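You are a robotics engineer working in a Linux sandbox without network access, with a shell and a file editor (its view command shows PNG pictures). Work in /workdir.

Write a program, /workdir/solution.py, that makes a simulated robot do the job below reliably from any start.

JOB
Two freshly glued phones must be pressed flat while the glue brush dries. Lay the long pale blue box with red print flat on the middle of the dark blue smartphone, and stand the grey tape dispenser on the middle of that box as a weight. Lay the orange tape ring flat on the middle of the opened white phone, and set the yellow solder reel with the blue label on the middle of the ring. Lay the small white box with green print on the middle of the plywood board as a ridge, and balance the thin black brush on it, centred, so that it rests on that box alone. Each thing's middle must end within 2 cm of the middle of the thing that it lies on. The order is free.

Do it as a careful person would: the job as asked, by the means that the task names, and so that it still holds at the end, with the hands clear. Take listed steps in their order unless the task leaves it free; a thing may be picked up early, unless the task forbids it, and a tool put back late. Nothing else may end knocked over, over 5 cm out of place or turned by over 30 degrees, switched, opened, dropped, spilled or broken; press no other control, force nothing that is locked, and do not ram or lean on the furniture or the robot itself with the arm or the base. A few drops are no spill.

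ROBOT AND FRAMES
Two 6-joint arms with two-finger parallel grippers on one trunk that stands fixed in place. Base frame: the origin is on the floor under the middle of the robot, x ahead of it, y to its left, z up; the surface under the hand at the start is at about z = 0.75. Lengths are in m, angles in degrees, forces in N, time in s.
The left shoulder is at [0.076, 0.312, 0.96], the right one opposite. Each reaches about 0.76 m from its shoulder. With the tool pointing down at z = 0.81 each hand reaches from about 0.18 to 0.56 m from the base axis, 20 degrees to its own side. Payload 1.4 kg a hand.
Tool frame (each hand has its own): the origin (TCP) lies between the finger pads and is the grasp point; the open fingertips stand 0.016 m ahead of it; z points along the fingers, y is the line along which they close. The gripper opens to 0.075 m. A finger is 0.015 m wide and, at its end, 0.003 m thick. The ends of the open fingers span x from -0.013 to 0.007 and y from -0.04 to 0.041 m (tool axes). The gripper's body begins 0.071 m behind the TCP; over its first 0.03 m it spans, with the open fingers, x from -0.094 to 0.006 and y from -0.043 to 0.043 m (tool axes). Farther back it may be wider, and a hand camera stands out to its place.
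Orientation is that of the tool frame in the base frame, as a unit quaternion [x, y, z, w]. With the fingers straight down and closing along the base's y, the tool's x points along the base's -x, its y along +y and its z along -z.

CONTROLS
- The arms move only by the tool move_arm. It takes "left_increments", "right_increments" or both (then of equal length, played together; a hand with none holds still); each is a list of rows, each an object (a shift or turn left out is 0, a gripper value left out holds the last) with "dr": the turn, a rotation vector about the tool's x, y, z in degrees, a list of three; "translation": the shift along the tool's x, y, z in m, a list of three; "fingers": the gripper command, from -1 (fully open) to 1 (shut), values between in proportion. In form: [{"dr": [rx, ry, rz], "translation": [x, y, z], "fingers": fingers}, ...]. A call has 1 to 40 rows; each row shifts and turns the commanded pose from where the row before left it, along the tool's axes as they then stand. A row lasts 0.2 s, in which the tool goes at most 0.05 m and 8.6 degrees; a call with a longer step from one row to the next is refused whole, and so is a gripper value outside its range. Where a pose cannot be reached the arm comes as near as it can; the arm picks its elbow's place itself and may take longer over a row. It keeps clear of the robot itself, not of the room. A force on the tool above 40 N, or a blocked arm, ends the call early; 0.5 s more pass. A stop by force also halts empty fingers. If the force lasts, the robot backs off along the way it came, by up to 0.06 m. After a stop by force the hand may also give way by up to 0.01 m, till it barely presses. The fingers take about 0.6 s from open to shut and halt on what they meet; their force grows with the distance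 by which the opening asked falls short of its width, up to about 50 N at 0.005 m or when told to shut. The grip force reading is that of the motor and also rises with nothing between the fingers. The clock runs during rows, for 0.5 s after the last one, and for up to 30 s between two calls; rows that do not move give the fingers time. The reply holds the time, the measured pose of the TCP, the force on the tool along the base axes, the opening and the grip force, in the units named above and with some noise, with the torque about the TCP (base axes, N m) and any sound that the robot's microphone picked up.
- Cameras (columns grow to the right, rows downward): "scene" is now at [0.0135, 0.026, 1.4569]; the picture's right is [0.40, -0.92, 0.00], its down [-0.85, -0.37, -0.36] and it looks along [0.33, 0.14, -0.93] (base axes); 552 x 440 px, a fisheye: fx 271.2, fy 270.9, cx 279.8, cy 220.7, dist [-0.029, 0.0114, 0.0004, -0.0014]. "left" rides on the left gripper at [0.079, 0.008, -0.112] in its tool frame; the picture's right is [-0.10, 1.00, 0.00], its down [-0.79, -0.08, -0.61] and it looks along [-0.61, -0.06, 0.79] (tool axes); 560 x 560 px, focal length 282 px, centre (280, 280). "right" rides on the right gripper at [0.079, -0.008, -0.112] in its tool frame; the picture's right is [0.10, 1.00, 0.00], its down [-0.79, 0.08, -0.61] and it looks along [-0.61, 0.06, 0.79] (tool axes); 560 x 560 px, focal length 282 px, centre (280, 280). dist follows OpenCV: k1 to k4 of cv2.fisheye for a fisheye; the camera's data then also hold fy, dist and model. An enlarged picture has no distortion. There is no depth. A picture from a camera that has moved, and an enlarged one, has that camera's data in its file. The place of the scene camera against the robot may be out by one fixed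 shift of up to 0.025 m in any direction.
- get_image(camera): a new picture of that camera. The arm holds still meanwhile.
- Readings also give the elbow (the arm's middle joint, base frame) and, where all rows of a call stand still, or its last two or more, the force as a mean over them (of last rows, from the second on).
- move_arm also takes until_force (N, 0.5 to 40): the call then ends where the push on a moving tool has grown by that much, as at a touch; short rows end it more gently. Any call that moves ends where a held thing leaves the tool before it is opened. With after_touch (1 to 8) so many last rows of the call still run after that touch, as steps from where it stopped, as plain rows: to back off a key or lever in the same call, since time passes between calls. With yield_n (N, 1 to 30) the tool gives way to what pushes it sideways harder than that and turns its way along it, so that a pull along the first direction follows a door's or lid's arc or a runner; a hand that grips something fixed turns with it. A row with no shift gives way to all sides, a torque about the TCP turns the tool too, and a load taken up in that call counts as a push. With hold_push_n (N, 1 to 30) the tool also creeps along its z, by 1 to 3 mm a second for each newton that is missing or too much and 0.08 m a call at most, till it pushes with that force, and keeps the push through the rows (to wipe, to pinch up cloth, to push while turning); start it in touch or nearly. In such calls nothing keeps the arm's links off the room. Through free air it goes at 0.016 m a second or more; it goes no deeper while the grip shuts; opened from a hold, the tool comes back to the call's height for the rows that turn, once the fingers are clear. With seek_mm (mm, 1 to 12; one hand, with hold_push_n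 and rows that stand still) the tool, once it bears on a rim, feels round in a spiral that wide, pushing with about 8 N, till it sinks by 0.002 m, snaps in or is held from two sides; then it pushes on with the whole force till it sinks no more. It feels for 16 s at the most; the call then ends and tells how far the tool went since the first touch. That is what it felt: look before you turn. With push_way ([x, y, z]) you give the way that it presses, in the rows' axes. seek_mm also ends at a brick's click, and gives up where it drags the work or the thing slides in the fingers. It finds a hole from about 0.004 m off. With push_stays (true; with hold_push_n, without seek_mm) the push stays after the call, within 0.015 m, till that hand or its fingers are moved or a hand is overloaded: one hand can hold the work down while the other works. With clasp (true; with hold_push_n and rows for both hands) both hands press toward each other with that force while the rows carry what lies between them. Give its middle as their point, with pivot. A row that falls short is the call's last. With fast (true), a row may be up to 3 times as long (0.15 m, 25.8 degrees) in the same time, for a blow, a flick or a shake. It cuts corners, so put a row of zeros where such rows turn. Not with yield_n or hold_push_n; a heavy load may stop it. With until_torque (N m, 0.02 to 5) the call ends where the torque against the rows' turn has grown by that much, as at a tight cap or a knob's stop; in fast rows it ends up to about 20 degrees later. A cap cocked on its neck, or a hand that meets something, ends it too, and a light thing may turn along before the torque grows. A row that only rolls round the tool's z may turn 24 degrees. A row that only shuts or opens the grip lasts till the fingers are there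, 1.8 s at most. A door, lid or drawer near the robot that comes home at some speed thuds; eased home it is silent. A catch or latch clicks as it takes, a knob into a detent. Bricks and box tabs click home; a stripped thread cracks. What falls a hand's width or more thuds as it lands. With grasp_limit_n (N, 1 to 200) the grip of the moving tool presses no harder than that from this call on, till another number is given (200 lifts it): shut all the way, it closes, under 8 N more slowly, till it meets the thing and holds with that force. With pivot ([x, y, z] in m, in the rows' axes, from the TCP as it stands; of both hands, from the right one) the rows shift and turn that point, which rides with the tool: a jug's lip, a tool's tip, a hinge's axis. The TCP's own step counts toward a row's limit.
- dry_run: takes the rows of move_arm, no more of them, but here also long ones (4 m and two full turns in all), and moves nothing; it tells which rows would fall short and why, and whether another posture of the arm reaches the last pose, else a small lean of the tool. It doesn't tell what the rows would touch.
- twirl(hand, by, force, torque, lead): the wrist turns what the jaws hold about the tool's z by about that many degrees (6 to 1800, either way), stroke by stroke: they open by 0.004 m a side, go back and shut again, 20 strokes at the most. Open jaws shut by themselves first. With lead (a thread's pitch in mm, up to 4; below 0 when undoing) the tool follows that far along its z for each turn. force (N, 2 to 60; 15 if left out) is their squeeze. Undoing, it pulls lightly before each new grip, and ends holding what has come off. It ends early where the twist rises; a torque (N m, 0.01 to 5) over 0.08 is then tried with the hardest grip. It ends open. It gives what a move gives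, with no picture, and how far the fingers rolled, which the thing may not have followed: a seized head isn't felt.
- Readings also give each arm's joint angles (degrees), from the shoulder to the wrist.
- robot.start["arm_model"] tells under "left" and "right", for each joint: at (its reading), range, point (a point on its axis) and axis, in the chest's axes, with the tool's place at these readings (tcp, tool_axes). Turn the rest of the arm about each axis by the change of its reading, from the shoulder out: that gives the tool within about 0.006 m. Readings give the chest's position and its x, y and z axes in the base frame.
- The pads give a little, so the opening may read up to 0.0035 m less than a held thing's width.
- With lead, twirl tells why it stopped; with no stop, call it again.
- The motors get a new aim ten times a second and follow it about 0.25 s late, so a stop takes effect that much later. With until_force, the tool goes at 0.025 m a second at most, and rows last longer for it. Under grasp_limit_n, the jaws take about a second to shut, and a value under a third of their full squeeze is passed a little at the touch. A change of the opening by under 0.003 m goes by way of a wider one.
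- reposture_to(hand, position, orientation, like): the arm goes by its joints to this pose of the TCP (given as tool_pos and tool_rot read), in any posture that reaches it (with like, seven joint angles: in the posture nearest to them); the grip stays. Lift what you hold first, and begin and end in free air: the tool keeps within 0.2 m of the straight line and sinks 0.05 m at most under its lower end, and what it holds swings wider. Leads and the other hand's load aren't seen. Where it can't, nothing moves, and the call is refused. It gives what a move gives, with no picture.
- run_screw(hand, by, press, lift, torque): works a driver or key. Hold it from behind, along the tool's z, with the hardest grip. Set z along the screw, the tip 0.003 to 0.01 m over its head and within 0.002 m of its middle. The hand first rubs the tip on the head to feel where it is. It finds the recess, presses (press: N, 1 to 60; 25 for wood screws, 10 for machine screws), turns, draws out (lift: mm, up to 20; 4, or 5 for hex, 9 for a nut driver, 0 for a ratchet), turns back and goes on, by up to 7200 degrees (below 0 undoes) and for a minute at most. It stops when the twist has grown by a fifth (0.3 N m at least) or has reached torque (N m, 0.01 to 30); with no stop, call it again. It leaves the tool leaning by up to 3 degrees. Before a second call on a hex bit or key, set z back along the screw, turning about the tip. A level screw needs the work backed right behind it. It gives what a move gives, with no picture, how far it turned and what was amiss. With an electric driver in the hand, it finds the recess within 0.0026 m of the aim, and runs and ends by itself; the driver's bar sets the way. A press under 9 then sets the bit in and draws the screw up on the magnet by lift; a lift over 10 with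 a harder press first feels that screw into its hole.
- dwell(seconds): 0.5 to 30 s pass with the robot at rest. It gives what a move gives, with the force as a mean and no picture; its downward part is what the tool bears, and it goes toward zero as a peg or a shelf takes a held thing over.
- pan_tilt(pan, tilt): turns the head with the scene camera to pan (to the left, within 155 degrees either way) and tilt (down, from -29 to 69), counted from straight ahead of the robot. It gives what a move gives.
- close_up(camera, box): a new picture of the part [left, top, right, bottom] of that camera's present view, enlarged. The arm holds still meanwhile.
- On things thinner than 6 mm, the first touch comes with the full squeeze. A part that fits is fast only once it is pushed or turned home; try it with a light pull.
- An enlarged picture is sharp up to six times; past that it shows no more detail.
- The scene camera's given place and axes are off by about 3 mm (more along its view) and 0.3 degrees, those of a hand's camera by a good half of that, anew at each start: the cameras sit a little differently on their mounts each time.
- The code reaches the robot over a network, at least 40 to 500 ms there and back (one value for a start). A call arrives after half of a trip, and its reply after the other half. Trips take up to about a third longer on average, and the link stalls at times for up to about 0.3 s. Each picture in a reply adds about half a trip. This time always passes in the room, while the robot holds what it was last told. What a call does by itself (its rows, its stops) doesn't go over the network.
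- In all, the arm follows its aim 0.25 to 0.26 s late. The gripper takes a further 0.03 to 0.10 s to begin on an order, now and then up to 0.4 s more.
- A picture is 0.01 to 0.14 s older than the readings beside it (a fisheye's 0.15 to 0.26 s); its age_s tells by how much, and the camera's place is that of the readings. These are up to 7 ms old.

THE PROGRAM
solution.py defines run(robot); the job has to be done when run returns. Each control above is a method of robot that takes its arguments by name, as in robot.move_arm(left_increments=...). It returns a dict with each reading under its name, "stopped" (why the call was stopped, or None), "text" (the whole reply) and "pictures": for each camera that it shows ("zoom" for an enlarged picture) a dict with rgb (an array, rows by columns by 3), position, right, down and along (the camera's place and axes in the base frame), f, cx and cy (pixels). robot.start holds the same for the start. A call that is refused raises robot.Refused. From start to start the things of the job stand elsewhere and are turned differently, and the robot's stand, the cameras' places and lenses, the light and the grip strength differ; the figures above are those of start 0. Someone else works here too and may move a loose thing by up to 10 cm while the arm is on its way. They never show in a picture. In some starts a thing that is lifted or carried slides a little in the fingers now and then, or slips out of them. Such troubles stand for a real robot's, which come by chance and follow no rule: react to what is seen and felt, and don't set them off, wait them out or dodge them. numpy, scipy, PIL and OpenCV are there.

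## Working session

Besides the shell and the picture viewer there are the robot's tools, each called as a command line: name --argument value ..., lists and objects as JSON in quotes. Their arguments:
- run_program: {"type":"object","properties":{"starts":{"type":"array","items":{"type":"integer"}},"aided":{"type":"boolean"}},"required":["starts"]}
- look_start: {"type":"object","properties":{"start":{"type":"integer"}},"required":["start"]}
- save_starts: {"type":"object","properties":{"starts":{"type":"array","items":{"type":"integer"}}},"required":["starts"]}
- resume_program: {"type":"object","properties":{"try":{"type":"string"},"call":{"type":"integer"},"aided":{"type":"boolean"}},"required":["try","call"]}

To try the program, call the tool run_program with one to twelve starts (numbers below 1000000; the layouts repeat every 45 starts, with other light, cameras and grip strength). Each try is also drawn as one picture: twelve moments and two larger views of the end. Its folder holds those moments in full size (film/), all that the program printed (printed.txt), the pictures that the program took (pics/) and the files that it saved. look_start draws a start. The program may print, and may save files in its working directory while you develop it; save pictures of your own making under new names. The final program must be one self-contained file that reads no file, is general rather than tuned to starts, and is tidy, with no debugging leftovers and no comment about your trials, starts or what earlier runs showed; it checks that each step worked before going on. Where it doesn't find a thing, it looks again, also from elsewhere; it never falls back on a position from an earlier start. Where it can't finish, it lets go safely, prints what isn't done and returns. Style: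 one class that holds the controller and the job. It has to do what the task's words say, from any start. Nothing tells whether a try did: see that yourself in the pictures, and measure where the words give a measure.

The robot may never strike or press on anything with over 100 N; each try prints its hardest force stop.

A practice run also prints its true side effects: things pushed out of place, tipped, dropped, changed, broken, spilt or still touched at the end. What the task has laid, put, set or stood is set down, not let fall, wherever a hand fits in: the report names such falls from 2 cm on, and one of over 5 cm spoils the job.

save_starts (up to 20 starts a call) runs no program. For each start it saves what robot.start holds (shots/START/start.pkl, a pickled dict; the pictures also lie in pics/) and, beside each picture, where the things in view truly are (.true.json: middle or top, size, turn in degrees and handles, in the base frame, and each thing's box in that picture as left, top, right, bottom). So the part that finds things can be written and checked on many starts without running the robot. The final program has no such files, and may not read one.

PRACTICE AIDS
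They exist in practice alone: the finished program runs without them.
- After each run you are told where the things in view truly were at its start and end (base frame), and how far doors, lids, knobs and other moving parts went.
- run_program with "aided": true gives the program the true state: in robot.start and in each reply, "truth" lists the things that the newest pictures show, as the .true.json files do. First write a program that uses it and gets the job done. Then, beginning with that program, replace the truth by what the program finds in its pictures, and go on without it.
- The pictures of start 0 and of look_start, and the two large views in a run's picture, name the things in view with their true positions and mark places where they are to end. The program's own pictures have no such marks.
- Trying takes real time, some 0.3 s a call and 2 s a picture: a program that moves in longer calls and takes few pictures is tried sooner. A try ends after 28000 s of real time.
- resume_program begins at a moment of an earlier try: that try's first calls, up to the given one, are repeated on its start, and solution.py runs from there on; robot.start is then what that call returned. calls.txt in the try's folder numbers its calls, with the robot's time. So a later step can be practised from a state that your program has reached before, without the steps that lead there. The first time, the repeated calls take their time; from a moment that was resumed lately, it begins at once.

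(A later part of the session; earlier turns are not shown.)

run_program --starts '[0]' --aided true

```text
start 0: the program crashed; ended at 8 s after 11 calls; force stops 0; side effects: none; picture: runs/005_start0/film.png
truly, at the start (base frame, m): blue cable box middle [0.483, 0.219, 0.762], turned 90.0 degrees; blue smartphone middle [0.56, 0.117, 0.754], turned 180.0 degrees; tape dispenser middle [0.426, 0.404, 0.786], turned -180.0 degrees; heat tape roll middle [0.765, 0.092, 0.756], turned 174.0 degrees; opened white phone middle [0.58, -0.1, 0.753], turned 90.0 degrees; small white cable box middle [0.497, -0.13, 0.765], turned 90.0 degrees; plywood work board middle [0.393, 0.001, 0.754], turned 93.0 degrees; black board brush middle [0.437, -0.365, 0.758], turned 180.0 degrees; red screwdriver middle [0.4, 0.511, 0.756], turned 90.0 degrees; phone battery middle [0.58, -0.128, 0.754], turned 91.0 degrees; tweezers leg middle [0.323, -0.45, 0.754], turned to -0.0 degrees (shut 0.0, open 5.0); steel tweezers middle [0.317, -0.44, 0.754], turned 90.0 degrees; pale phone mid-frame middle [0.42, -0.45, 0.753], turned 90.0 degrees
truly, at the end (base frame, m): blue cable box middle [0.483, 0.219, 0.762], turned 90.0 degrees; blue smartphone middle [0.56, 0.117, 0.754], turned 180.0 degrees; tape dispenser middle [0.426, 0.404, 0.786], turned -180.0 degrees; heat tape roll middle [0.765, 0.092, 0.756], turned 174.0 degrees; opened white phone middle [0.58, -0.1, 0.753], turned 90.0 degrees; solder reel middle [0.63, -0.231, 0.763], turned 90.0 degrees; small white cable box middle [0.497, -0.13, 0.765], turned 90.0 degrees; plywood work board middle [0.393, 0.001, 0.754], turned 93.0 degrees; black board brush middle [0.437, -0.365, 0.758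], turned 180.0 degrees; steel tweezers middle [0.317, -0.44, 0.754], turned 90.0 degrees; tweezers leg middle [0.323, -0.45, 0.754], turned to -0.0 degrees (shut 0.0, open 5.0); red screwdriver middle [0.4, 0.511, 0.756], turned 90.0 degrees; pale phone mid-frame middle [0.42, -0.45, 0.753], turned 90.0 degrees; white adaptor box middle [0.565, -0.55, 0.78], turned 86.0 degrees
truly, parts that move: tweezers leg turns from 0 (shut) to 5 (open) degrees: -0 at the start, -0 to -0 on the way, -0 at the end
_ft_force: [-2.1, -1.6, -1.2]
left_moment: [0.05, -0.03, 0.05]
left_grip_width: 0.075
left_finger_force: 0.2
left_joint angles: [-53.5, 8.0, 0.0, 91.5, 80.2, 90.3, -53.4]
left_elbow: [0.0904, 0.3469, 1.22]
right_tool_pos: [0.2008, -0.5533, 0.9994]
right_tool_rot: [0.001, 1.0, -0.005, -0.003]
right_ft_force: [2.8, -3.1, 2.4]
right_moment: [-0.07, 0.01, -0.01]
right_grip_width: 0.075
right_finger_force: 0.0
right_joint angles: [-53.5, 8.9, 0.0, 90.6, 80.2, 90.6, -53.5]
right_elbow: [0.0969, -0.347, 1.2224]
chest position: [-0.0, -0.0002, 0.96]
chest axes: [[1.0, -0.0002, 0.0], [0.0002, 1.0, 0.0], [0.0, 0.0, 1.0]]
head pan, tilt: [23.6, 68.8]
== pt []
time: 4.6
left_tool_pos: [0.1998, 0.5496, 1.0001]
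left_tool_rot: [-0.001, 1.0, 0.004, 0.0]
left_ft_force: [-1.1, -0.6, -1.0]
left_moment: [0.04, 0.03, 0.02]
left_grip_width: 0.075
left_finger_force: 0.0
left_joint angles: [-53.5, 8.0, 0.0, 91.4, 80.2, 90.3, -53.4]
left_elbow: [0.0904, 0.3469, 1.22]
right_tool_pos: [0.2008, -0.5532, 0.9994]
right_tool_rot: [0.001, 1.0, -0.005, -0.003]
right_ft_force: [2.7, -1.8, 1.4]
right_moment: [-0.05, 0.02, -0.04]
right_grip_width: 0.075
right_finger_force: 0.0
right_joint angles: [-53.6, 8.9, 0.0, 90.7, 80.2, 90.6, -53.5]
right_elbow: [0.0969, -0.347, 1.2224]
chest position: [-0.0, -0.0002, 0.96]
chest axes: [[1.0, 0.0, 0.0], [0.0, 1.0, 0.0], [0.0, 0.0, 1.0]]
head pan, tilt: [0.1, 55.0]
== im ['scene']
taken
== zoom ['zoom']
1.52 times; it has an f, cx and cy of its own
== zoom ['zoom']
4.52 times; it has an f, cx and cy of its own
== zoom ['zoom']
5.31 times; it has an f, cx and cy of its own
== zoom ['zoom']
4.88 times; it has an f, cx and cy of its own
== zoom ['zoom']
5.15 times; it has an f, cx and cy of its own
== zoom ['zoom']
4.73 times; it has an f, cx and cy of its own
Traceback (most recent call last):
  File "solution.py", line 16, in run
    r=rec('mv',robot.move_arm(left_increments=[{'translation':[-0.04,-0.04,0]}]*4))
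               ~~~~~~~~~~~~~~^^^^^^^^^^^^^^^^^^^^^^^^^^^^^^^^^^^^^^^^^^^^^^^^^^^^^
Refused: row 1 steps farther than a row can; nothing moved
```

```bash
cd /workdir; ls -la runs/005_start0 runs/005_start0/*/; cat runs/005_start0/calls.txt; head -c 3000 runs/005_start0/printed.txt; cat runs/005_start0/pics/*zoom*.json | head -c 2500
```

```text
runs/005_start0:
total 932
drwxr-xr-x 4 agent agent   4096 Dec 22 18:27 .
drwxr-xr-x 4 agent agent   4096 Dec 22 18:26 ..
-rw-r--r-- 1 agent agent    180 Jan  1  1970 calls.txt
drwxr-xr-x 2 agent agent   4096 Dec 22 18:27 film
-rw-r--r-- 1 agent agent 917540 Jan  1  1970 film.png
drwxr-xr-x 2 agent agent   4096 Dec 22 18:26 pics
-rw-r--r-- 1 agent agent   4521 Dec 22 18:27 printed.txt
-rw-r--r-- 1 agent agent   1261 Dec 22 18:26 solution.py

runs/005_start0/film/:
total 3140
drwxr-xr-x 2 agent agent   4096 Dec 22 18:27 .
drwxr-xr-x 4 agent agent   4096 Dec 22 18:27 ..
-rw-r--r-- 1 agent agent 278874 Jan  1  1970 00_0s.png
-rw-r--r-- 1 agent agent 278874 Jan  1  1970 01_0s.png
-rw-r--r-- 1 agent agent 278874 Jan  1  1970 02_0s.png
-rw-r--r-- 1 agent agent 259794 Jan  1  1970 03_5s.png
-rw-r--r-- 1 agent agent 259794 Jan  1  1970 04_5s.png
-rw-r--r-- 1 agent agent 259794 Jan  1  1970 05_5s.png
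-rw-r--r-- 1 agent agent 259794 Jan  1  1970 06_5s.png
-rw-r--r-- 1 agent agent 259794 Jan  1  1970 07_5s.png
-rw-r--r-- 1 agent agent 259794 Jan  1  1970 08_5s.png
-rw-r--r-- 1 agent agent 259525 Jan  1  1970 09_8s.png
-rw-r--r-- 1 agent agent 259525 Jan  1  1970 10_8s.png
-rw-r--r-- 1 agent agent 259525 Jan  1  1970 11_8s.png

runs/005_start0/pics/:
total 4108
drwxr-xr-x 2 agent agent   4096 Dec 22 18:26 .
drwxr-xr-x 4 agent agent   4096 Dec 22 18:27 ..
-rw-r--r-- 1 agent agent    192 Jan  1  1970 000_left.json
-rw-r--r-- 1 agent agent 428278 Jan  1  1970 000_left.png
-rw-r--r-- 1 agent agent    199 Jan  1  1970 000_right.json
-rw-r--r-- 1 agent agent 502784 Jan  1  1970 000_right.png
-rw-r--r-- 1 agent agent    270 Jan  1  1970 000_scene.json
-rw-r--r-- 1 agent agent 352677 Jan  1  1970 000_scene.png
-rw-r--r-- 1 agent agent    270 Jan  1  1970 004_scene.json
-rw-r--r-- 1 agent agent 333683 Jan  1  1970 004_scene.png
-rw-r--r-- 1 agent agent    194 Jan  1  1970 005_zoom.json
-rw-r--r-- 1 agent agent 454736 Jan  1  1970 005_zoom.png
-rw-r--r-- 1 agent agent    195 Jan  1  1970 006_zoom.json
-rw-r--r-- 1 agent agent 468252 Jan  1  1970 006_zoom.png
-rw-r--r-- 1 agent agent    195 Jan  1  1970 007_zoom.json
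-rw-r--r-- 1 agent agent 452436 Jan  1  1970 007_zoom.png
-rw-r--r-- 1 agent agent    195 Jan  1  1970 008_zoom.json
-rw-r--r-- 1 agent agent 452450 Jan  1  1970 008_zoom.png
-rw-r--r-- 1 agent agent    193 Jan  1  1970 009_zoom.json
-rw-r--r-- 1 agent agent 343046 Jan  1  1970 009_zoom.png
-rw-r--r-- 1 agent agent    193 Jan  1  1970 010_zoom.json
-rw-r--r-- 1 agent agent 347194 Jan  1  1970 010_zoom.png
1 1.1 s reposture_to
2 3.1 s reposture_to
3 4.6 s pan_tilt
4 4.9 s get_image
5 5.3 s close_up
6 5.7 s close_up
7 6.1 s close_up
8 6.6 s close_up
9 7.0 s close_up
10 7.4 s close_up
== start ['scene', 'right', 'left']
time: 0.0
left_tool_pos: [0.2569, 0.4731, 0.984]
left_tool_rot: [-0.002, 1.0, 0.005, 0.001]
left_ft_force: [0.4, -0.3, 0.0]
left_moment: [0.01, -0.01, 0.01]
left_grip_width: 0.075
left_finger_force: 0.1
left_joint angles: [-35.5, 4.9, 0.0, 98.5, 76.1, 90.4, -35.2]
left_elbow: [0.0963, 0.3249, 1.225]
right_tool_pos: [0.322, -0.0897, 0.9645]
right_tool_rot: [-0.001, 1.0, 0.0, 0.003]
right_ft_force: [-0.4, 0.1, -0.3]
right_moment: [-0.02, -0.03, 0.0]
right_grip_width: 0.075
right_finger_force: 0.0
right_joint angles: [34.6, 21.6, 0.0, 82.2, 75.8, 90.2, 34.5]
right_elbow: [0.1563, -0.2343, 1.2062]
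chest position: [-0.0, -0.0002, 0.96]
chest axes: [[1.0, 0.0, 0.0], [0.0, 1.0, 0.0], [0.0, 0.0, 1.0]]
head pan, tilt: [23.6, 68.8]
dict_keys(['stopped', 'text', 'time', 'left_tool_pos', 'left_tool_rot', 'left_ft_force', 'left_moment', 'left_grip_width', 'left_finger_force', 'left_joint angles', 'left_elbow', 'right_tool_pos', 'right_tool_rot', 'right_ft_force', 'right_moment', 'right_grip_width', 'right_finger_force', 'right_joint angles', 'right_elbow', 'chest position', 'chest axes', 'head pan, tilt', 'truth', 'pictures', 'arm_model'])
== L []
time: 1.1
left_tool_pos: [0.1996, 0.5495, 1.0]
left_tool_rot: [-0.001, 1.0, 0.003, 0.0]
left_ft_force: [-2.6, -5.9, -3.2]
left_moment: [0.07, -0.02, 0.09]
left_grip_width: 0.075
left_finger_force: 0.0
left_joint angles: [-53.5, 8.0, 0.0, 91.5, 80.2, 90.3, -53.4]
left_elbow: [0.0904, 0.3469, 1.22]
right_tool_pos: [0.3218, -0.0895, 0.9645]
right_tool_rot: [-0.002, 1.0, 0.0, 0.003]
right_ft_force: [-1.6, -1.1, -0.5]
right_moment: [0.0, -0.02, 0.0]
right_grip_width: 0.075
right_finger_force: 0.1
right_joint angles: [34.6, 21.6, 0.0, 82.1, 75.8, 90.2, 34.5]
right_elbow: [0.1563, -0.2343, 1.2062]
chest position: [-0.0, -0.0002, 0.96]
chest axes: [[1.0, 0.0, 0.0], [0.0, 1.0, 0.0], [0.0, 0.0, 1.0]]
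head pan, tilt: [23.6, 68.8]
== R []
time: 3.1
left_tool_pos: [0.1999, 0.5495, 1.0001]
left_tool_rot: [-0.001, 1.0, 0.004, 0.0]
left_ft_force: [-2.1, -1.6, -1.2]
left_moment: [0.05, -0.03, 0.05]
left_grip_width: 0.075
left_finger_force: 0.2
left_joint angles: [-53.5, 8.0, 0.0, 91.5, 80.2, 90.3, -53.4]
left_elbow: [0.0904, 0.3469, 1.22]
right_tool_pos: [0.2008, -0.5533, 0.9994]
right_tool_rot: [0.001, 1.0, -0.005, -0.003]
right_ft_force: [2.8, -3.1, 2.4]
right_moment: [-0.07, 0.01, -0.01]
right_grip_width: 0.075
right_finger_force: 0.0
right_joint angles: [-53.5, 8.9, 0.0, 90.6, 80.2, 90.6, -53.5]
right_elbow: [0.0969, -0.347, 1.2224]
chest position: [-0.0, -0.0002, 0.96]
chest axes: [[1.0, -0.0002, 0.0], [0.0002, 1.0, 0.0], [0.0, 0.0, 1.0]]
head pan, tilt: [23.6, 68.8]
== pt []
time: 4.6
left_tool_pos: [0.1998, 0.5496, 1.0001]
left_tool_rot: [-0.001, 1.0, 0.004, 0.0]
left_ft_force: [-1.1, -0.6, -1.0]
left_moment: [0.04, 0.03, 0.02]
left_grip_width: 0.075
left_finger_force: 0.0
left_joint angles: [-53.5, 8.0, 0.0, 91.4, 80.2, 90.3, -53.4]
left_elbow: [0.0904, 0.3469, 1.22]
right_tool_pos: [0.200{"position": [0.0404, 0.0001, 1.4752], "right": [0.001, -1.0, 0.0], "down": [-0.8191, -0.0008, -0.5737], "along": [0.5737, 0.0005, -0.8191], "f": 411.9, "cx": 275.4, "cy": 256.9, "age_s": 0.169}{"position": [0.0404, 0.0001, 1.4752], "right": [0.001, -1.0, 0.0], "down": [-0.8191, -0.0008, -0.5737], "along": [0.5737, 0.0005, -0.8191], "f": 1227.1, "cx": 780.3, "cy": 333.0, "age_s": 0.179}{"position": [0.0404, 0.0001, 1.4752], "right": [0.001, -1.0, 0.0], "down": [-0.8191, -0.0008, -0.5737], "along": [0.5737, 0.0005, -0.8191], "f": 1439.1, "cx": 331.6, "cy": 392.2, "age_s": 0.177}{"position": [0.0404, 0.0001, 1.4752], "right": [0.001, -1.0, 0.0], "down": [-0.8191, -0.0008, -0.5737], "along":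 [0.5737, 0.0005, -0.8191], "f": 1324.6, "cx": -99.0, "cy": 389.8, "age_s": 0.165}{"position": [0.0404, 0.0001, 1.4752], "right": [0.001, -1.0, 0.0], "down": [-0.8191, -0.0008, -0.5737], "along": [0.5737, 0.0005, -0.8191], "f": 1396.5, "cx": 331.0, "cy": 3.2, "age_s": 0.186}{"position": [0.0404, 0.0001, 1.4752], "right": [0.001, -1.0, 0.0], "down": [-0.8191, -0.0008, -0.5737], "along": [0.5737, 0.0005, -0.8191], "f": 1282.6, "cx": -95.8, "cy": 9.8, "age_s": 0.184}
```

```bash
cd /workdir; cat > dev/mont.py <<'E'
import sys
from PIL import Image
def mont(files,out,cols=3,scale=1.0):
    ims=[Image.open(f).convert('RGB') if isinstance(f,str) else Image.fromarray(f) for f in files]
    ims=[i.resize((int(i.width*scale),int(i.height*scale)),Image.LANCZOS) if scale!=1 else i for i in ims]
    w=max(i.width for i in ims);h=max(i.height for i in ims)
    W=Image.new('RGB',(w*cols,h*((len(ims)+cols-1)//cols)))
    for k,i in enumerate(ims): W.paste(i,((k%cols)*w,(k//cols)*h))
    W.save(out)
if __name__=='__main__':
    mont(sys.argv[3:],'/workdir/dev/m.png',int(sys.argv[1]),float(sys.argv[2]))
E
python3 dev/mont.py 3 1 runs/005_start0/pics/00[5-9]_zoom.png runs/005_start0/pics/010_zoom.png; python3 -c "
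from PIL import Image;import glob
for f in sorted(glob.glob('runs/005_start0/pics/*.png')): print(f,Image.open(f).size)"
```

```text
runs/005_start0/pics/000_left.png (560, 560)
runs/005_start0/pics/000_right.png (560, 560)
runs/005_start0/pics/000_scene.png (552, 440)
runs/005_start0/pics/004_scene.png (552, 440)
runs/005_start0/pics/005_zoom.png (552, 552)
runs/005_start0/pics/006_zoom.png (552, 552)
runs/005_start0/pics/007_zoom.png (552, 552)
runs/005_start0/pics/008_zoom.png (552, 552)
runs/005_start0/pics/009_zoom.png (552, 552)
runs/005_start0/pics/010_zoom.png (552, 552)
```

View /workdir/dev/m.png

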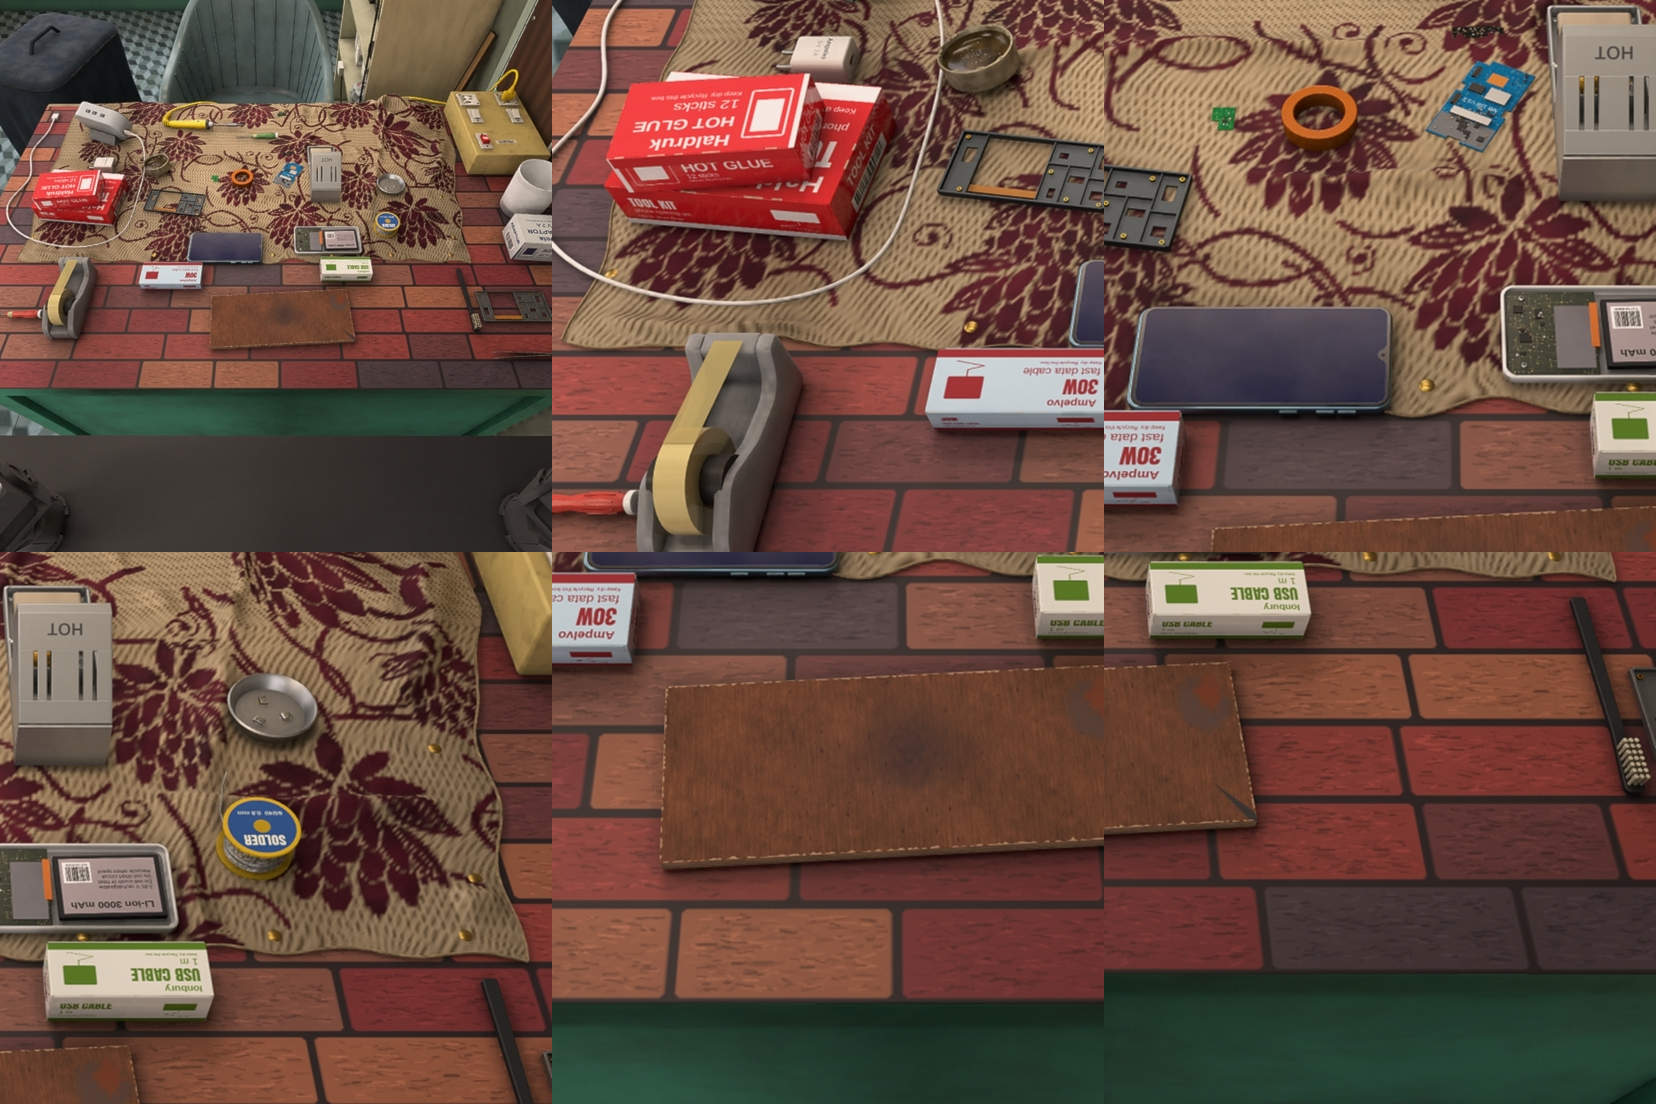

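View /workdir/runs/005_start0/film.png

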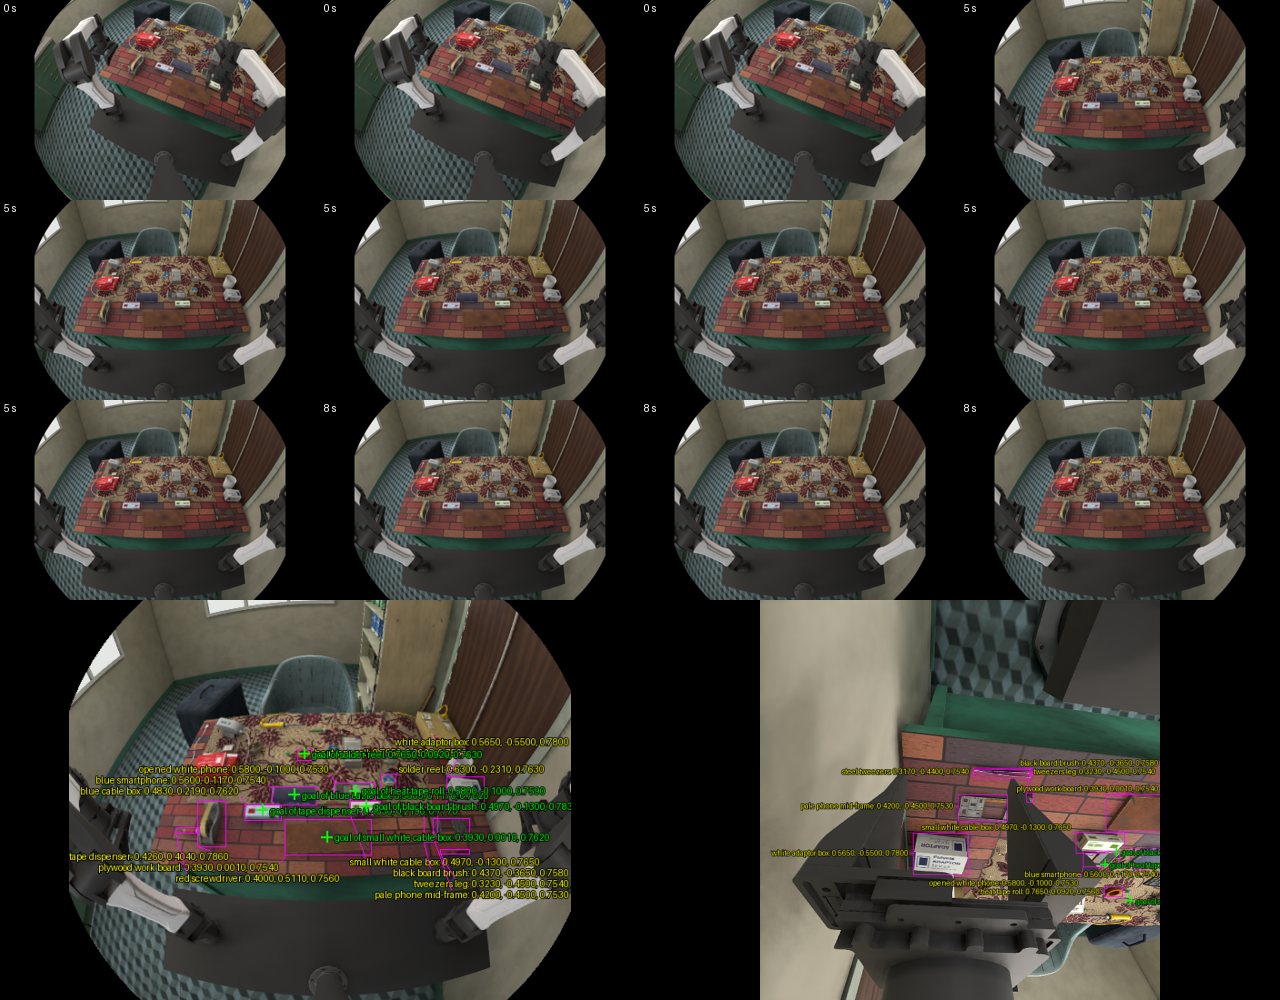

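```bash
cd /workdir; cat > dev/kin.py <<'E'
import numpy as np, pickle
from scipy.spatial.transform import Rotation as Rot
from scipy.optimize import least_squares
d=pickle.load(open('/workdir/shots/0/start.pkl','rb'))
def fk(m,q):
    R=np.eye(3);t=np.zeros(3)
    for i in range(7):
        a=np.array(m['axis'][i]); 
        if not a.any(): continue
        Ri=Rot.from_rotvec(a/np.linalg.norm(a)*np.radians(q[i]-m['at'][i])).as_matrix(); p=np.array(m['point'][i])
        t=t+R@(p-Ri@p); R=R@Ri
    return R@np.array(m['tcp'])+t+[0,0,0.96], R@np.array(m['tool_axes']).T, 
if __name__=='__main__':
    np.set_printoptions(precision=4,suppress=True)
    for h in ('left','right'):
        m=d['arm_model'][h]
        # canonical zero pose
        q=[0,0,0,90,90,90,0]
        R=np.eye(3);t=np.zeros(3)
        for i in range(7):
            a=np.array(m['axis'][i]); 
            if not a.any(): continue
            p=np.array(m['point'][i]); print(i,R@p+t,R@a)
            Ri=Rot.from_rotvec(a/np.linalg.norm(a)*np.radians(q[i]-m['at'][i])).as_matrix()
            t=t+R@(p-Ri@p); R=R@Ri
        print(fk(m,q))
        for s in range(1,6):
            e=pickle.load(open(f'/workdir/shots/{s}/start.pkl','rb'))
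            print(fk(m,e[h+'_joint angles'])[0]-e[h+'_tool_pos'], fk(e['arm_model'][h],q)[0])
E
python3 dev/kin.py
cat > solution.py <<'E'
import numpy as np, pickle, time
from scipy.spatial.transform import Rotation as Rot

def run(robot):
    log=[]
    t0=time.time()
    def rec(tag,r):
        log.append((tag,r)); print('==',tag, round(time.time()-t0,1), list(r['pictures'].keys()) if 'pictures' in r else None, r.get('stopped'), r.get('left_tool_pos'), r.get('left_tool_rot'), r.get('left_ft_force'),r.get('left_joint angles')); return r
    r=rec('start',robot.start)
    r=rec('L',robot.reposture_to(hand='left',position=[0.2,0.55,1.0],orientation=[0,1,0,0]))
    r=rec('R',robot.reposture_to(hand='right',position=[0.2,-0.55,1.0],orientation=[0,1,0,0]))
    r=rec('mv',robot.move_arm(left_increments=[{'translation':[-0.03,-0.03,0]}]*8)); print(r['text'])
    r=rec('mv0',robot.move_arm(left_increments=[{'translation':[0,0,0]}]*2))
    r=rec('mv0',robot.move_arm(left_increments=[{'translation':[0,0,0]}]*2))
    r=rec('mv',robot.move_arm(left_increments=[{'translation':[0,0,0.03]}]*4))
    r=rec('mv0',robot.move_arm(left_increments=[{'translation':[0,0,0]}]*2))
    r=rec('mv',robot.move_arm(left_increments=[{'translation':[0.002,0,0]}]*1))
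    r=rec('mv',robot.move_arm(left_increments=[{'translation':[0.002,0,0]}]*1))
    r=rec('mv',robot.move_arm(left_increments=[{'translation':[0.002,0,0]}]*1))
    r=rec('mv',robot.move_arm(left_increments=[{'translation':[0,0,-0.002]}]*1))
    r=rec('mv',robot.move_arm(left_increments=[{'translation':[0,0,-0.002]}]*1))
    r=rec('mv',robot.move_arm(left_increments=[{'translation':[0,0,-0.002]}]*1))
    r=rec('dry',robot.dry_run(left_increments=[{'translation':[-0.4,0,0]}])); print(r['text'])
    r=rec('zoom',robot.close_up(camera='left',box=[140,140,420,420])); print(r['text'])
    r=rec('dwell',robot.dwell(seconds=0.5)); print(r['text'])
    r=rec('img',robot.get_image(camera='left')); print(r.keys())
    pickle.dump(log,open('log.pkl','wb'))
E
```

```text
0 [ 0.06    0.3    -0.0409] [ 0.  0. -1.]
1 [0.08 0.3  0.  ] [-0.  1.  0.]
3 [0.08  0.3   0.264] [-0.  1.  0.]
4 [0.325  0.2999 0.324 ] [-0.  1. -0.]
5 [0.3645 0.3    0.25  ] [1.     0.     0.0001]
6 [0.325  0.3    0.2147] [-0.0002  0.      1.    ]
(array([0.281 , 0.3   , 1.0437]), array([[-1.    , -0.0001,  0.0002],
       [ 0.    ,  1.    , -0.    ],
       [-0.0002, -0.    , -1.    ]]))
[-0.0001  0.0002  0.    ] [0.2811 0.3    1.0437]
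[-0.0001 -0.0001 -0.0001] [0.2809 0.3    1.0437]
[ 0.0001 -0.      0.0002] [0.281  0.2999 1.0437]
[ 0.0002 -0.0005  0.0002] [0.281  0.2999 1.0437]
[-0.0001 -0.0002  0.0002] [0.281  0.3    1.0437]
0 [ 0.06   -0.3    -0.0409] [0. 0. 1.]
1 [ 0.0801 -0.3    -0.    ] [-0.0001  1.      0.    ]
3 [ 0.08  -0.3    0.264] [-0.0001  1.      0.    ]
4 [ 0.325 -0.3    0.324] [-0.0001  1.      0.    ]
5 [ 0.3645 -0.3     0.25  ] [-1.  0.  0.]
6 [ 0.325  -0.3001  0.2147] [ 0.      0.0001 -1.    ]
(array([ 0.281 , -0.3   ,  1.0437]), array([[-1.    , -0.0001,  0.    ],
       [-0.0001,  1.    ,  0.0001],
       [-0.    ,  0.    , -1.    ]]))
[ 0.0001  0.0002 -0.    ] [ 0.281  -0.3     1.0437]
[-0.     -0.0001 -0.0002] [ 0.281  -0.3     1.0437]
[ 0.0003 -0.0003 -0.0002] [ 0.281  -0.3     1.0437]
[ 0.0002 -0.0003  0.0002] [ 0.281  -0.2999  1.0437]
[ 0.0001 -0.0004  0.0001] [ 0.281  -0.3     1.0437]
```

run_program --starts '[0]' --aided true

```text
start 0: the program ran to its end; ended at 19 s after 17 calls; force stops 0; side effects: none; picture: runs/006_start0/film.png
truly, at the start (base frame, m): blue cable box middle [0.483, 0.219, 0.762], turned 90.0 degrees; blue smartphone middle [0.56, 0.117, 0.754], turned 180.0 degrees; tape dispenser middle [0.426, 0.404, 0.786], turned -180.0 degrees; heat tape roll middle [0.765, 0.092, 0.756], turned 174.0 degrees; opened white phone middle [0.58, -0.1, 0.753], turned 90.0 degrees; small white cable box middle [0.497, -0.13, 0.765], turned 90.0 degrees; plywood work board middle [0.393, 0.001, 0.754], turned 93.0 degrees; black board brush middle [0.437, -0.365, 0.758], turned 180.0 degrees; red screwdriver middle [0.4, 0.511, 0.756], turned 90.0 degrees; phone battery middle [0.58, -0.128, 0.754], turned 91.0 degrees;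 tweezers leg middle [0.323, -0.45, 0.754], turned to -0.0 degrees (shut 0.0, open 5.0); steel tweezers middle [0.317, -0.44, 0.754], turned 90.0 degrees; pale phone mid-frame middle [0.42, -0.45, 0.753], turned 90.0 degrees
truly, at the end (base frame, m): blue cable box middle [0.483, 0.219, 0.762], turned 90.0 degrees; blue smartphone middle [0.56, 0.117, 0.754], turned 180.0 degrees; tape dispenser middle [0.426, 0.404, 0.786], turned -180.0 degrees; heat tape roll middle [0.765, 0.092, 0.756], turned 174.0 degrees; opened white phone middle [0.58, -0.1, 0.753], turned 90.0 degrees; solder reel middle [0.63, -0.231, 0.763], turned 90.0 degrees; small white cable box middle [0.497, -0.13, 0.765], turned 90.0 degrees; plywood work board middle [0.393, 0.001, 0.754], turned 93.0 degrees; black board brush middle [0.437, -0.365, 0.758], turned 180.0 degrees; red screwdriver middle [0.4, 0.511, 0.756], turned 90.0 degrees; steel tweezers middle [0.317, -0.44, 0.754], turned 90.0 degrees; tweezers leg middle [0.323, -0.45, 0.754], turned to -0.0 degrees (shut 0.0, open 5.0); red glue box middle [0.675, 0.46, 0.81], turned 95.0 degrees; dark phone mid-frame middle [0.69, 0.245, 0.753], turned 82.0 degrees; red tool kit box middle [0.69, 0.452, 0.771], turned 84.0 degrees; pale phone mid-frame middle [0.42, -0.45, 0.753], turned 90.0 degrees
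truly, parts that move: tweezers leg turns from 0 (shut) to 5 (open) degrees: -0 at the start, -0 to -0 on the way, -0 at the end
 None [0.4178, 0.3317, 1.0001] [0.004, 1.0, -0.002, 0.009] [-5.8, 0.8, -2.9] [-4.6, 30.1, 0.0, 61.6, 87.4, 89.7, -5.0]
== mv 5.7 [] None [0.421, 0.3314, 0.8855] [0.0, 1.0, -0.002, 0.01] [-1.3, -0.1, 1.8] [-4.6, 31.0, 0.0, 86.5, 61.3, 89.7, -4.5]
== mv0 6.2 [] None [0.421, 0.3313, 0.8855] [0.0, 1.0, -0.002, 0.01] [-0.2, -0.2, 2.1] [-4.5, 31.0, 0.0, 86.5, 61.4, 89.7, -4.5]
== mv 7.6 [] None [0.4177, 0.331, 0.8822] [0.0, 1.0, -0.002, 0.006] [0.9, -0.2, 1.2] [-4.5, 30.9, 0.0, 87.3, 61.0, 89.8, -4.5]
== mv 8.1 [] None [0.4148, 0.3309, 0.8794] [0.0, 1.0, -0.002, 0.003] [-1.6, 0.0, 0.7] [-4.6, 30.9, 0.0, 88.1, 60.7, 89.8, -4.5]
== mv 8.6 [] None [0.4122, 0.3309, 0.8776] [0.0, 1.0, -0.003, -0.001] [4.9, 0.4, 0.0] [-4.6, 30.9, 0.0, 88.8, 60.5, 89.8, -4.5]
== mv 9.1 [] None [0.4122, 0.3305, 0.8776] [0.0, 1.0, -0.003, -0.001] [3.8, 1.1, -1.0] [-4.5, 30.9, 0.0, 88.8, 60.5, 89.8, -4.5]
== mv 9.7 [] None [0.4121, 0.3306, 0.8781] [0.0, 1.0, -0.003, -0.001] [2.9, 0.4, -0.1] [-4.5, 30.8, 0.0, 88.8, 60.6, 89.8, -4.5]
== mv 10.2 [] None [0.4108, 0.3305, 0.8795] [0.0, 1.0, -0.003, -0.003] [1.9, 0.1, -2.1] [-4.5, 30.6, 0.0, 88.7, 61.0, 89.8, -4.5]
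== dry 11.3 [] None None None None None
left hand would fall short: row 1 (row 1: joint 4 at its end (1 is at the shoulder); short by 0.29 m and 0.0 degrees; no clear posture reaches the last pose from here)
== zoom 12.0 ['zoom'] None None None None None
2.00 times; it has an f, cx and cy of its own
== dwell 12.9 [] None [0.4109, 0.3305, 0.8796] [0.0, 1.0, -0.003, -0.003] [2.2, 0.0, -0.6] [-4.5, 30.6, 0.0, 88.7, 61.0, 89.8, -4.5]
time: 18.5
left_tool_pos: [0.4109, 0.3305, 0.8796]
left_tool_rot: [0.0, 1.0, -0.003, -0.003]
left_ft_force: [2.2, 0.0, -0.6]
left_mean force: [1.26, 0.25, -1.59]
left_moment: [-0.02, -0.04, -0.04]
left_grip_width: 0.075
left_finger_force: 0.0
left_joint angles: [-4.5, 30.6, 0.0, 88.7, 61.0, 89.8, -4.5]
left_elbow: [0.2142, 0.3119, 1.1872]
right_tool_pos: [0.2005, -0.5526, 0.9992]
right_tool_rot: [0.001, 1.0, -0.004, -0.003]
right_ft_force: [2.1, -2.2, 0.5]
right_mean force: [1.84, -2.17, 0.88]
right_moment: [-0.04, 0.02, -0.04]
right_grip_width: 0.075
right_finger_force: 0.0
right_joint angles: [-53.6, 8.8, 0.0, 90.8, 80.2, 90.5, -53.5]
right_elbow: [0.0969, -0.347, 1.2224]
chest position: [-0.0, -0.0002, 0.96]
chest axes: [[1.0, 0.0, 0.0], [0.0, 1.0, 0.0], [0.0, 0.0, 1.0]]
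head pan, tilt: [23.6, 68.8]
== img 13.8 ['left'] None None None None None
dict_keys(['stopped', 'text', 'taken', 'truth', 'pictures'])
```

```bash
cd /workdir; grep -v '^[a-z]*[_ ].*:' runs/006_start0/printed.txt | head -30; cat runs/006_start0/calls.txt; ls runs/006_start0 runs/006_start0/pics
```

```text
== start 0.0 ['scene', 'right', 'left'] None [0.2569, 0.4731, 0.984] [-0.002, 1.0, 0.005, 0.001] [0.4, -0.3, 0.0] [-35.5, 4.9, 0.0, 98.5, 76.1, 90.4, -35.2]
== L 0.7 [] None [0.1996, 0.5495, 1.0] [-0.001, 1.0, 0.003, 0.0] [-2.6, -5.9, -3.2] [-53.5, 8.0, 0.0, 91.5, 80.2, 90.3, -53.4]
== R 1.7 [] None [0.1999, 0.5495, 1.0001] [-0.001, 1.0, 0.004, 0.0] [-2.1, -1.6, -1.2] [-53.5, 8.0, 0.0, 91.5, 80.2, 90.3, -53.4]
== mv 2.8 [] None [0.4177, 0.3316, 1.0] [0.004, 1.0, -0.002, 0.008] [-5.9, 0.0, -2.0] [-4.6, 30.1, 0.0, 61.6, 87.4, 89.7, -5.0]
time: 5.5
== mv0 4.3 [] None [0.4177, 0.3316, 1.0001] [0.004, 1.0, -0.002, 0.008] [-4.7, -0.9, -2.2] [-4.6, 30.1, 0.0, 61.6, 87.4, 89.7, -5.0]
== mv0 4.9 [] None [0.4178, 0.3317, 1.0001] [0.004, 1.0, -0.002, 0.009] [-5.8, 0.8, -2.9] [-4.6, 30.1, 0.0, 61.6, 87.4, 89.7, -5.0]
== mv 5.7 [] None [0.421, 0.3314, 0.8855] [0.0, 1.0, -0.002, 0.01] [-1.3, -0.1, 1.8] [-4.6, 31.0, 0.0, 86.5, 61.3, 89.7, -4.5]
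== mv0 6.2 [] None [0.421, 0.3313, 0.8855] [0.0, 1.0, -0.002, 0.01] [-0.2, -0.2, 2.1] [-4.5, 31.0, 0.0, 86.5, 61.4, 89.7, -4.5]
== mv 7.6 [] None [0.4177, 0.331, 0.8822] [0.0, 1.0, -0.002, 0.006] [0.9, -0.2, 1.2] [-4.5, 30.9, 0.0, 87.3, 61.0, 89.8, -4.5]
== mv 8.1 [] None [0.4148, 0.3309, 0.8794] [0.0, 1.0, -0.002, 0.003] [-1.6, 0.0, 0.7] [-4.6, 30.9, 0.0, 88.1, 60.7, 89.8, -4.5]
== mv 8.6 [] None [0.4122, 0.3309, 0.8776] [0.0, 1.0, -0.003, -0.001] [4.9, 0.4, 0.0] [-4.6, 30.9, 0.0, 88.8, 60.5, 89.8, -4.5]
== mv 9.1 [] None [0.4122, 0.3305, 0.8776] [0.0, 1.0, -0.003, -0.001] [3.8, 1.1, -1.0] [-4.5, 30.9, 0.0, 88.8, 60.5, 89.8, -4.5]
== mv 9.7 [] None [0.4121, 0.3306, 0.8781] [0.0, 1.0, -0.003, -0.001] [2.9, 0.4, -0.1] [-4.5, 30.8, 0.0, 88.8, 60.6, 89.8, -4.5]
== mv 10.2 [] None [0.4108, 0.3305, 0.8795] [0.0, 1.0, -0.003, -0.003] [1.9, 0.1, -2.1] [-4.5, 30.6, 0.0, 88.7, 61.0, 89.8, -4.5]
== dry 11.3 [] None None None None None
== zoom 12.0 ['zoom'] None None None None None
2.00 times; it has an f, cx and cy of its own
== dwell 12.9 [] None [0.4109, 0.3305, 0.8796] [0.0, 1.0, -0.003, -0.003] [2.2, 0.0, -0.6] [-4.5, 30.6, 0.0, 88.7, 61.0, 89.8, -4.5]
time: 18.5
== img 13.8 ['left'] None None None None None
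dict_keys(['stopped', 'text', 'taken', 'truth', 'pictures'])
1 1.1 s reposture_to
2 3.1 s reposture_to
3 5.5 s move_arm
4 6.7 s move_arm
5 7.8 s move_arm
6 9.4 s move_arm
7 10.6 s move_arm
8 11.6 s move_arm
9 12.6 s move_arm
10 13.6 s move_arm
11 14.6 s move_arm
12 15.6 s move_arm
13 16.6 s move_arm
14 16.8 s dry_run
15 17.1 s close_up
16 18.5 s dwell
17 18.8 s get_image
runs/006_start0:
calls.txt
film
film.png
log.pkl
pics
printed.txt
solution.py

runs/006_start0/pics:
000_left.json
000_left.png
000_right.json
000_right.png
000_scene.json
000_scene.png
018_zoom.json
018_zoom.png
020_left.json
020_left.png
```

```bash
cd /workdir; cat > dev/base.py <<'E'
import numpy as np, cv2
from scipy.spatial.transform import Rotation as Rot
BASE={'left':np.array([0.06,0.3,0.96]),'right':np.array([0.06,-0.3,0.96])}
DOWN=np.diag([-1.,1,-1])
def att(h,t,r=0):
    return Rot.from_euler('ZY',[h,-t],degrees=True).as_matrix()@DOWN@Rot.from_euler('z',r,degrees=True).as_matrix()
def ik(hand,p,R):
    W=p-0.1663*R[:,2]-0.044*R[:,0]-BASE[hand]
    az=np.arctan2(W[1],W[0])
    A=Rot.from_euler('z',-az).as_matrix()@R
    be=np.arcsin(A[1,2]); ta=np.arctan2(A[0,2],-A[2,2])
    M=(Rot.from_euler('YX',[-ta,be]).as_matrix()@DOWN).T@A
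    roll=np.arctan2(M[1,0],M[0,0])
    dx=np.hypot(W[0],W[1])-0.074*np.sin(ta)-0.02; dz=W[2]+0.074*np.cos(ta)
    D=np.hypot(dx,dz); a,b=0.264,0.25224
    bend=np.arccos(np.clip((D*D-a*a-b*b)/(2*a*b),-1,1))
    q2=np.arctan2(dx,dz)-np.arctan2(b*np.sin(bend),a+b*np.cos(bend))
    q4=bend+np.radians(13.76)
    q=np.degrees([az,q2,q4,np.pi-ta-q2-q4,be,roll])
    return D,q
def project(pic,P):
    P=np.asarray(P,float); d=P-pic['position']
    X,Y,Z=d@pic['right'],d@pic['down'],d@pic['along']
    if 'dist' in pic:
        r=np.hypot(X,Y)+1e-12; th=np.arctan2(r,Z); k=pic['dist']
        td=th*(1+k[0]*th**2+k[1]*th**4+k[2]*th**6+k[3]*th**8)
        return np.stack([pic['cx']+pic['f']*td*X/r,pic['cy']+pic['fy']*td*Y/r],-1)
    return np.stack([pic['cx']+pic['f']*X/Z,pic['cy']+pic['f']*Y/Z],-1)
E
cat > dev/t1.py <<'E'
import sys; sys.path.insert(0,'/workdir/dev')
from base import *
import pickle,json
from scipy.optimize import least_squares
np.set_printoptions(precision=3,suppress=True,linewidth=150)
for s in range(0,3):
    d=pickle.load(open(f'shots/{s}/start.pkl','rb'))
    for h in ('left','right'):
        print(ik(h,np.array(d[h+'_tool_pos']),Rot.from_quat(d[h+'_tool_rot']).as_matrix()),d[h+'_joint angles'])
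# camera errors from true boxes
def corners(t):
    sz=np.array(t['size']); 
    if t['name']=='blue smartphone': sz=np.array([0.076,0.158,0.009])
    c=np.array([[i,j,k] for i in(-.5,.5) for j in(-.5,.5) for k in(-.5,.5)])*sz
    return c@Rot.from_euler('z',t['yaw'],degrees=True).as_matrix().T+t['centre']
for s in range(0,20):
    d=pickle.load(open(f'shots/{s}/start.pkl','rb'))
    out=[]
    for c in ('scene','left','right'):
        T=[t for t in json.load(open(f'shots/{s}/pics/000_{c}.true.json'))['things'] if 'box' in t and t['name'] in ('blue cable box','small white cable box','plywood work board','blue smartphone','opened white phone')]
        pic=d['pictures'][c]; e=[]
        for t in T:
            uv=project(pic,corners(t)); b=np.r_[uv.min(0),uv.max(0)]-t['box']
            e.append([(b[0]+b[2])/2,(b[1]+b[3])/2])
        out.append(np.median(e,0) if e else None)
    print(s,out)
E
python3 dev/t1.py
cat dev/base.py > solution.py; cat >> solution.py <<'E'
import pickle
def run(robot):
    log=[]; st={}
    def rec(tag,r):
        log.append((tag,r)); 
        if 'left_tool_pos' in r: st.update(r)
        return r
    def pose(h): return np.array(st[h+'_tool_pos']),Rot.from_quat(st[h+'_tool_rot']).as_matrix()
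    def goto(h,p,R):
        p0,R0=pose(h); rv=Rot.from_matrix(R0.T@R).as_rotvec()
        n=int(max(np.linalg.norm(p-p0)/0.03,np.degrees(np.linalg.norm(rv))/6))+1
        rows=[]; Rc=R0
        for i in range(n):
            rows.append({'translation':(Rc.T@(p-p0)/n).tolist(),'dr':np.degrees(rv/n).tolist()}); Rc=Rc@Rot.from_rotvec(rv/n).as_matrix()
        r=rec('mv',robot.move_arm(**{h+'_increments':rows}))
        print(h,np.round(p,3),np.round(pose(h)[0]-p,4),np.round(np.degrees(Rot.from_matrix(R.T@pose(h)[1]).as_rotvec()),1),r['stopped'],np.round(ik(h,p,R)[1]),st[h+'_joint angles'])
    def park():
        rec('L',robot.reposture_to(hand='left',position=[0.2,0.55,1.0],orientation=[0,1,0,0]))
        rec('R',robot.reposture_to(hand='right',position=[0.2,-0.55,1.0],orientation=[0,1,0,0]))
    def zoom(tag,P):
        uv=project(scene,P); return rec(tag,robot.close_up(camera='scene',box=[int(v) for v in np.r_[uv.min(0),uv.max(0)+1]]))
    rec('start',robot.start); park()
    rec('pt',robot.pan_tilt(pan=0,tilt=55))
    r=rec('scene',robot.get_image(camera='scene')); scene=r['pictures']['scene']
    T={t['name']:t for t in r['truth']}
    for x0,x1 in((0.18,0.52),(0.5,0.86)):
        for y0,y1 in((-0.55,-0.17),(-0.19,0.19),(0.17,0.58)):
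            zoom('tile',[[x,y,0.75] for x in(x0,x1) for y in(y0,y1)])
    def look(h,name,hd,t,up):
        c=np.array(T[name]['centre']); 
        if hd is None: hd=np.degrees(np.arctan2(*(c-BASE[h])[1::-1]))
        R=att(hd,t); p=c-up*R[:,2]
        for i in range(30):
            if ik(h,p,R)[0]<0.508 and ik(h,p,R)[1][3]<85: break
            p[:2]+=0.01*(BASE[h]-p)[:2]/np.linalg.norm((BASE[h]-p)[:2])
        goto(h,p,R); rec('hand',robot.get_image(camera=h))
    look('left','tape dispenser',0,10,0.14)
    look('left','tape dispenser',0,10,0.08)
    look('left','tape dispenser',-60,30,0.14)
    look('left','blue cable box',-90,15,0.14)
    look('left','blue smartphone',None,25,0.12)
    look('left','heat tape roll',None,40,0.10)
    goto('left',np.array([0.4,0.1,1.0]),att(0,60,90)); p=pose('left')[0]
    zoom('grip',[p+[-0.25,-0.13,0.1],p+[0.03,0.13,0]])
    goto('left',np.array([0.35,0.0,1.0]),att(-70,80,0)); p=pose('left')[0]
    zoom('grip',[p+[-0.15,-0.03,0.0],p+[0.1,0.25,0]])
    park()
    look('right','black board brush',0,10,0.12)
    look('right','black board brush',0,10,0.05)
    look('right','small white cable box',90,10,0.12)
    look('right','plywood work board',None,10,0.12)
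    look('right','opened white phone',None,30,0.12)
    look('right','solder reel',None,30,0.10)
    pickle.dump(log,open('log.pkl','wb'))
E
```

```text
(np.float64(0.3814419192666433), array([35.502,  4.937, 98.514, 76.123,  0.401, 35.275])) [-35.5, 4.9, 0.0, 98.5, 76.1, 90.4, -35.2]
(np.float64(0.42739408673297546), array([34.598, 21.771, 82.013, 75.932, -0.195, 34.482])) [34.6, 21.6, 0.0, 82.2, 75.8, 90.2, 34.5]
(np.float64(0.3952016102994353), array([36.239,  4.929, 93.875, 81.044,  0.598, 35.896])) [-36.3, 4.9, 0.0, 93.9, 81.0, 90.6, -35.8]
(np.float64(0.4171470913951519), array([29.225, 12.525, 85.97 , 81.26 , -0.267, 28.995])) [29.2, 12.5, 0.0, 86.0, 81.2, 90.2, 29.1]
(np.float64(0.4014081307617348), array([-45.061,  19.262,  91.708,  68.705,   0.162, -44.831])) [45.1, 19.2, 0.0, 91.8, 68.6, 90.2, 44.9]
(np.float64(0.39965141674713855), array([12.835,  8.825, 92.327, 79.468,  0.376, 12.833])) [12.8, 8.8, 0.0, 92.4, 79.4, 89.6, 12.8]
0 [array([-3.142,  0.793]), array([-0.295, -6.08 ]), array([ 3.837, -6.295])]
1 [array([-1.649,  2.871]), array([2.486, 2.805]), array([-10.658,  -6.206])]
2 [array([-2.392,  0.598]), array([ 4.758, -5.966]), array([11.407, 19.138])]
3 [array([ 1.814, -1.036]), array([1.421, 9.104]), array([24.366,  2.575])]
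4 [array([-0.432,  0.448]), array([0.627, 2.601]), array([-1.387,  1.563])]
5 [array([-0.163,  3.532]), array([-0.296, -7.095]), array([-2.179,  1.203])]
6 [array([ 1.258, -0.704]), array([10.163, -6.333]), array([-19.271, -12.859])]
7 [array([-1.735, -2.054]), array([-16.295, -12.588]), array([-5.28 ,  3.811])]
8 [array([-1.861, -0.758]), array([  5.091, -13.195]), array([ 0.744, -1.443])]
9 [array([4.707, 2.36 ]), array([-13.958,   8.69 ]), array([10.887, 13.788])]
10 [array([-2.891,  1.   ]), array([ 4.8  , -1.697]), array([-6.685, 15.594])]
11 [array([0.586, 5.667]), array([ -9.434, -23.493]), array([14.957,  0.738])]
12 [array([2.289, 4.771]), array([-14.336, -16.105]), array([-4.921,  3.507])]
13 [array([-5.556, -0.726]), array([-12.242,  10.679]), array([2.703, 0.768])]
14 [array([2.839, 1.853]), array([-37.097,  -2.992]), array([10.741, -3.587])]
15 [array([ 2.739, -0.49 ]), array([ -2.307, -10.391]), array([-10.684,  -3.1  ])]
16 [array([ 1.604, -2.033]), array([ -0.045, -13.488]), array([-20.762,  -2.212])]
17 [array([ 3.028, -1.31 ]), array([-0.215, -8.   ]), array([-2.589,  2.487])]
18 [array([1.425, 0.573]), array([-9.103, 11.619]), array([-6.752, -1.243])]
19 [array([-2.341,  2.866]), array([-11.4  ,   6.378]), array([-14.891,  -4.816])]
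```

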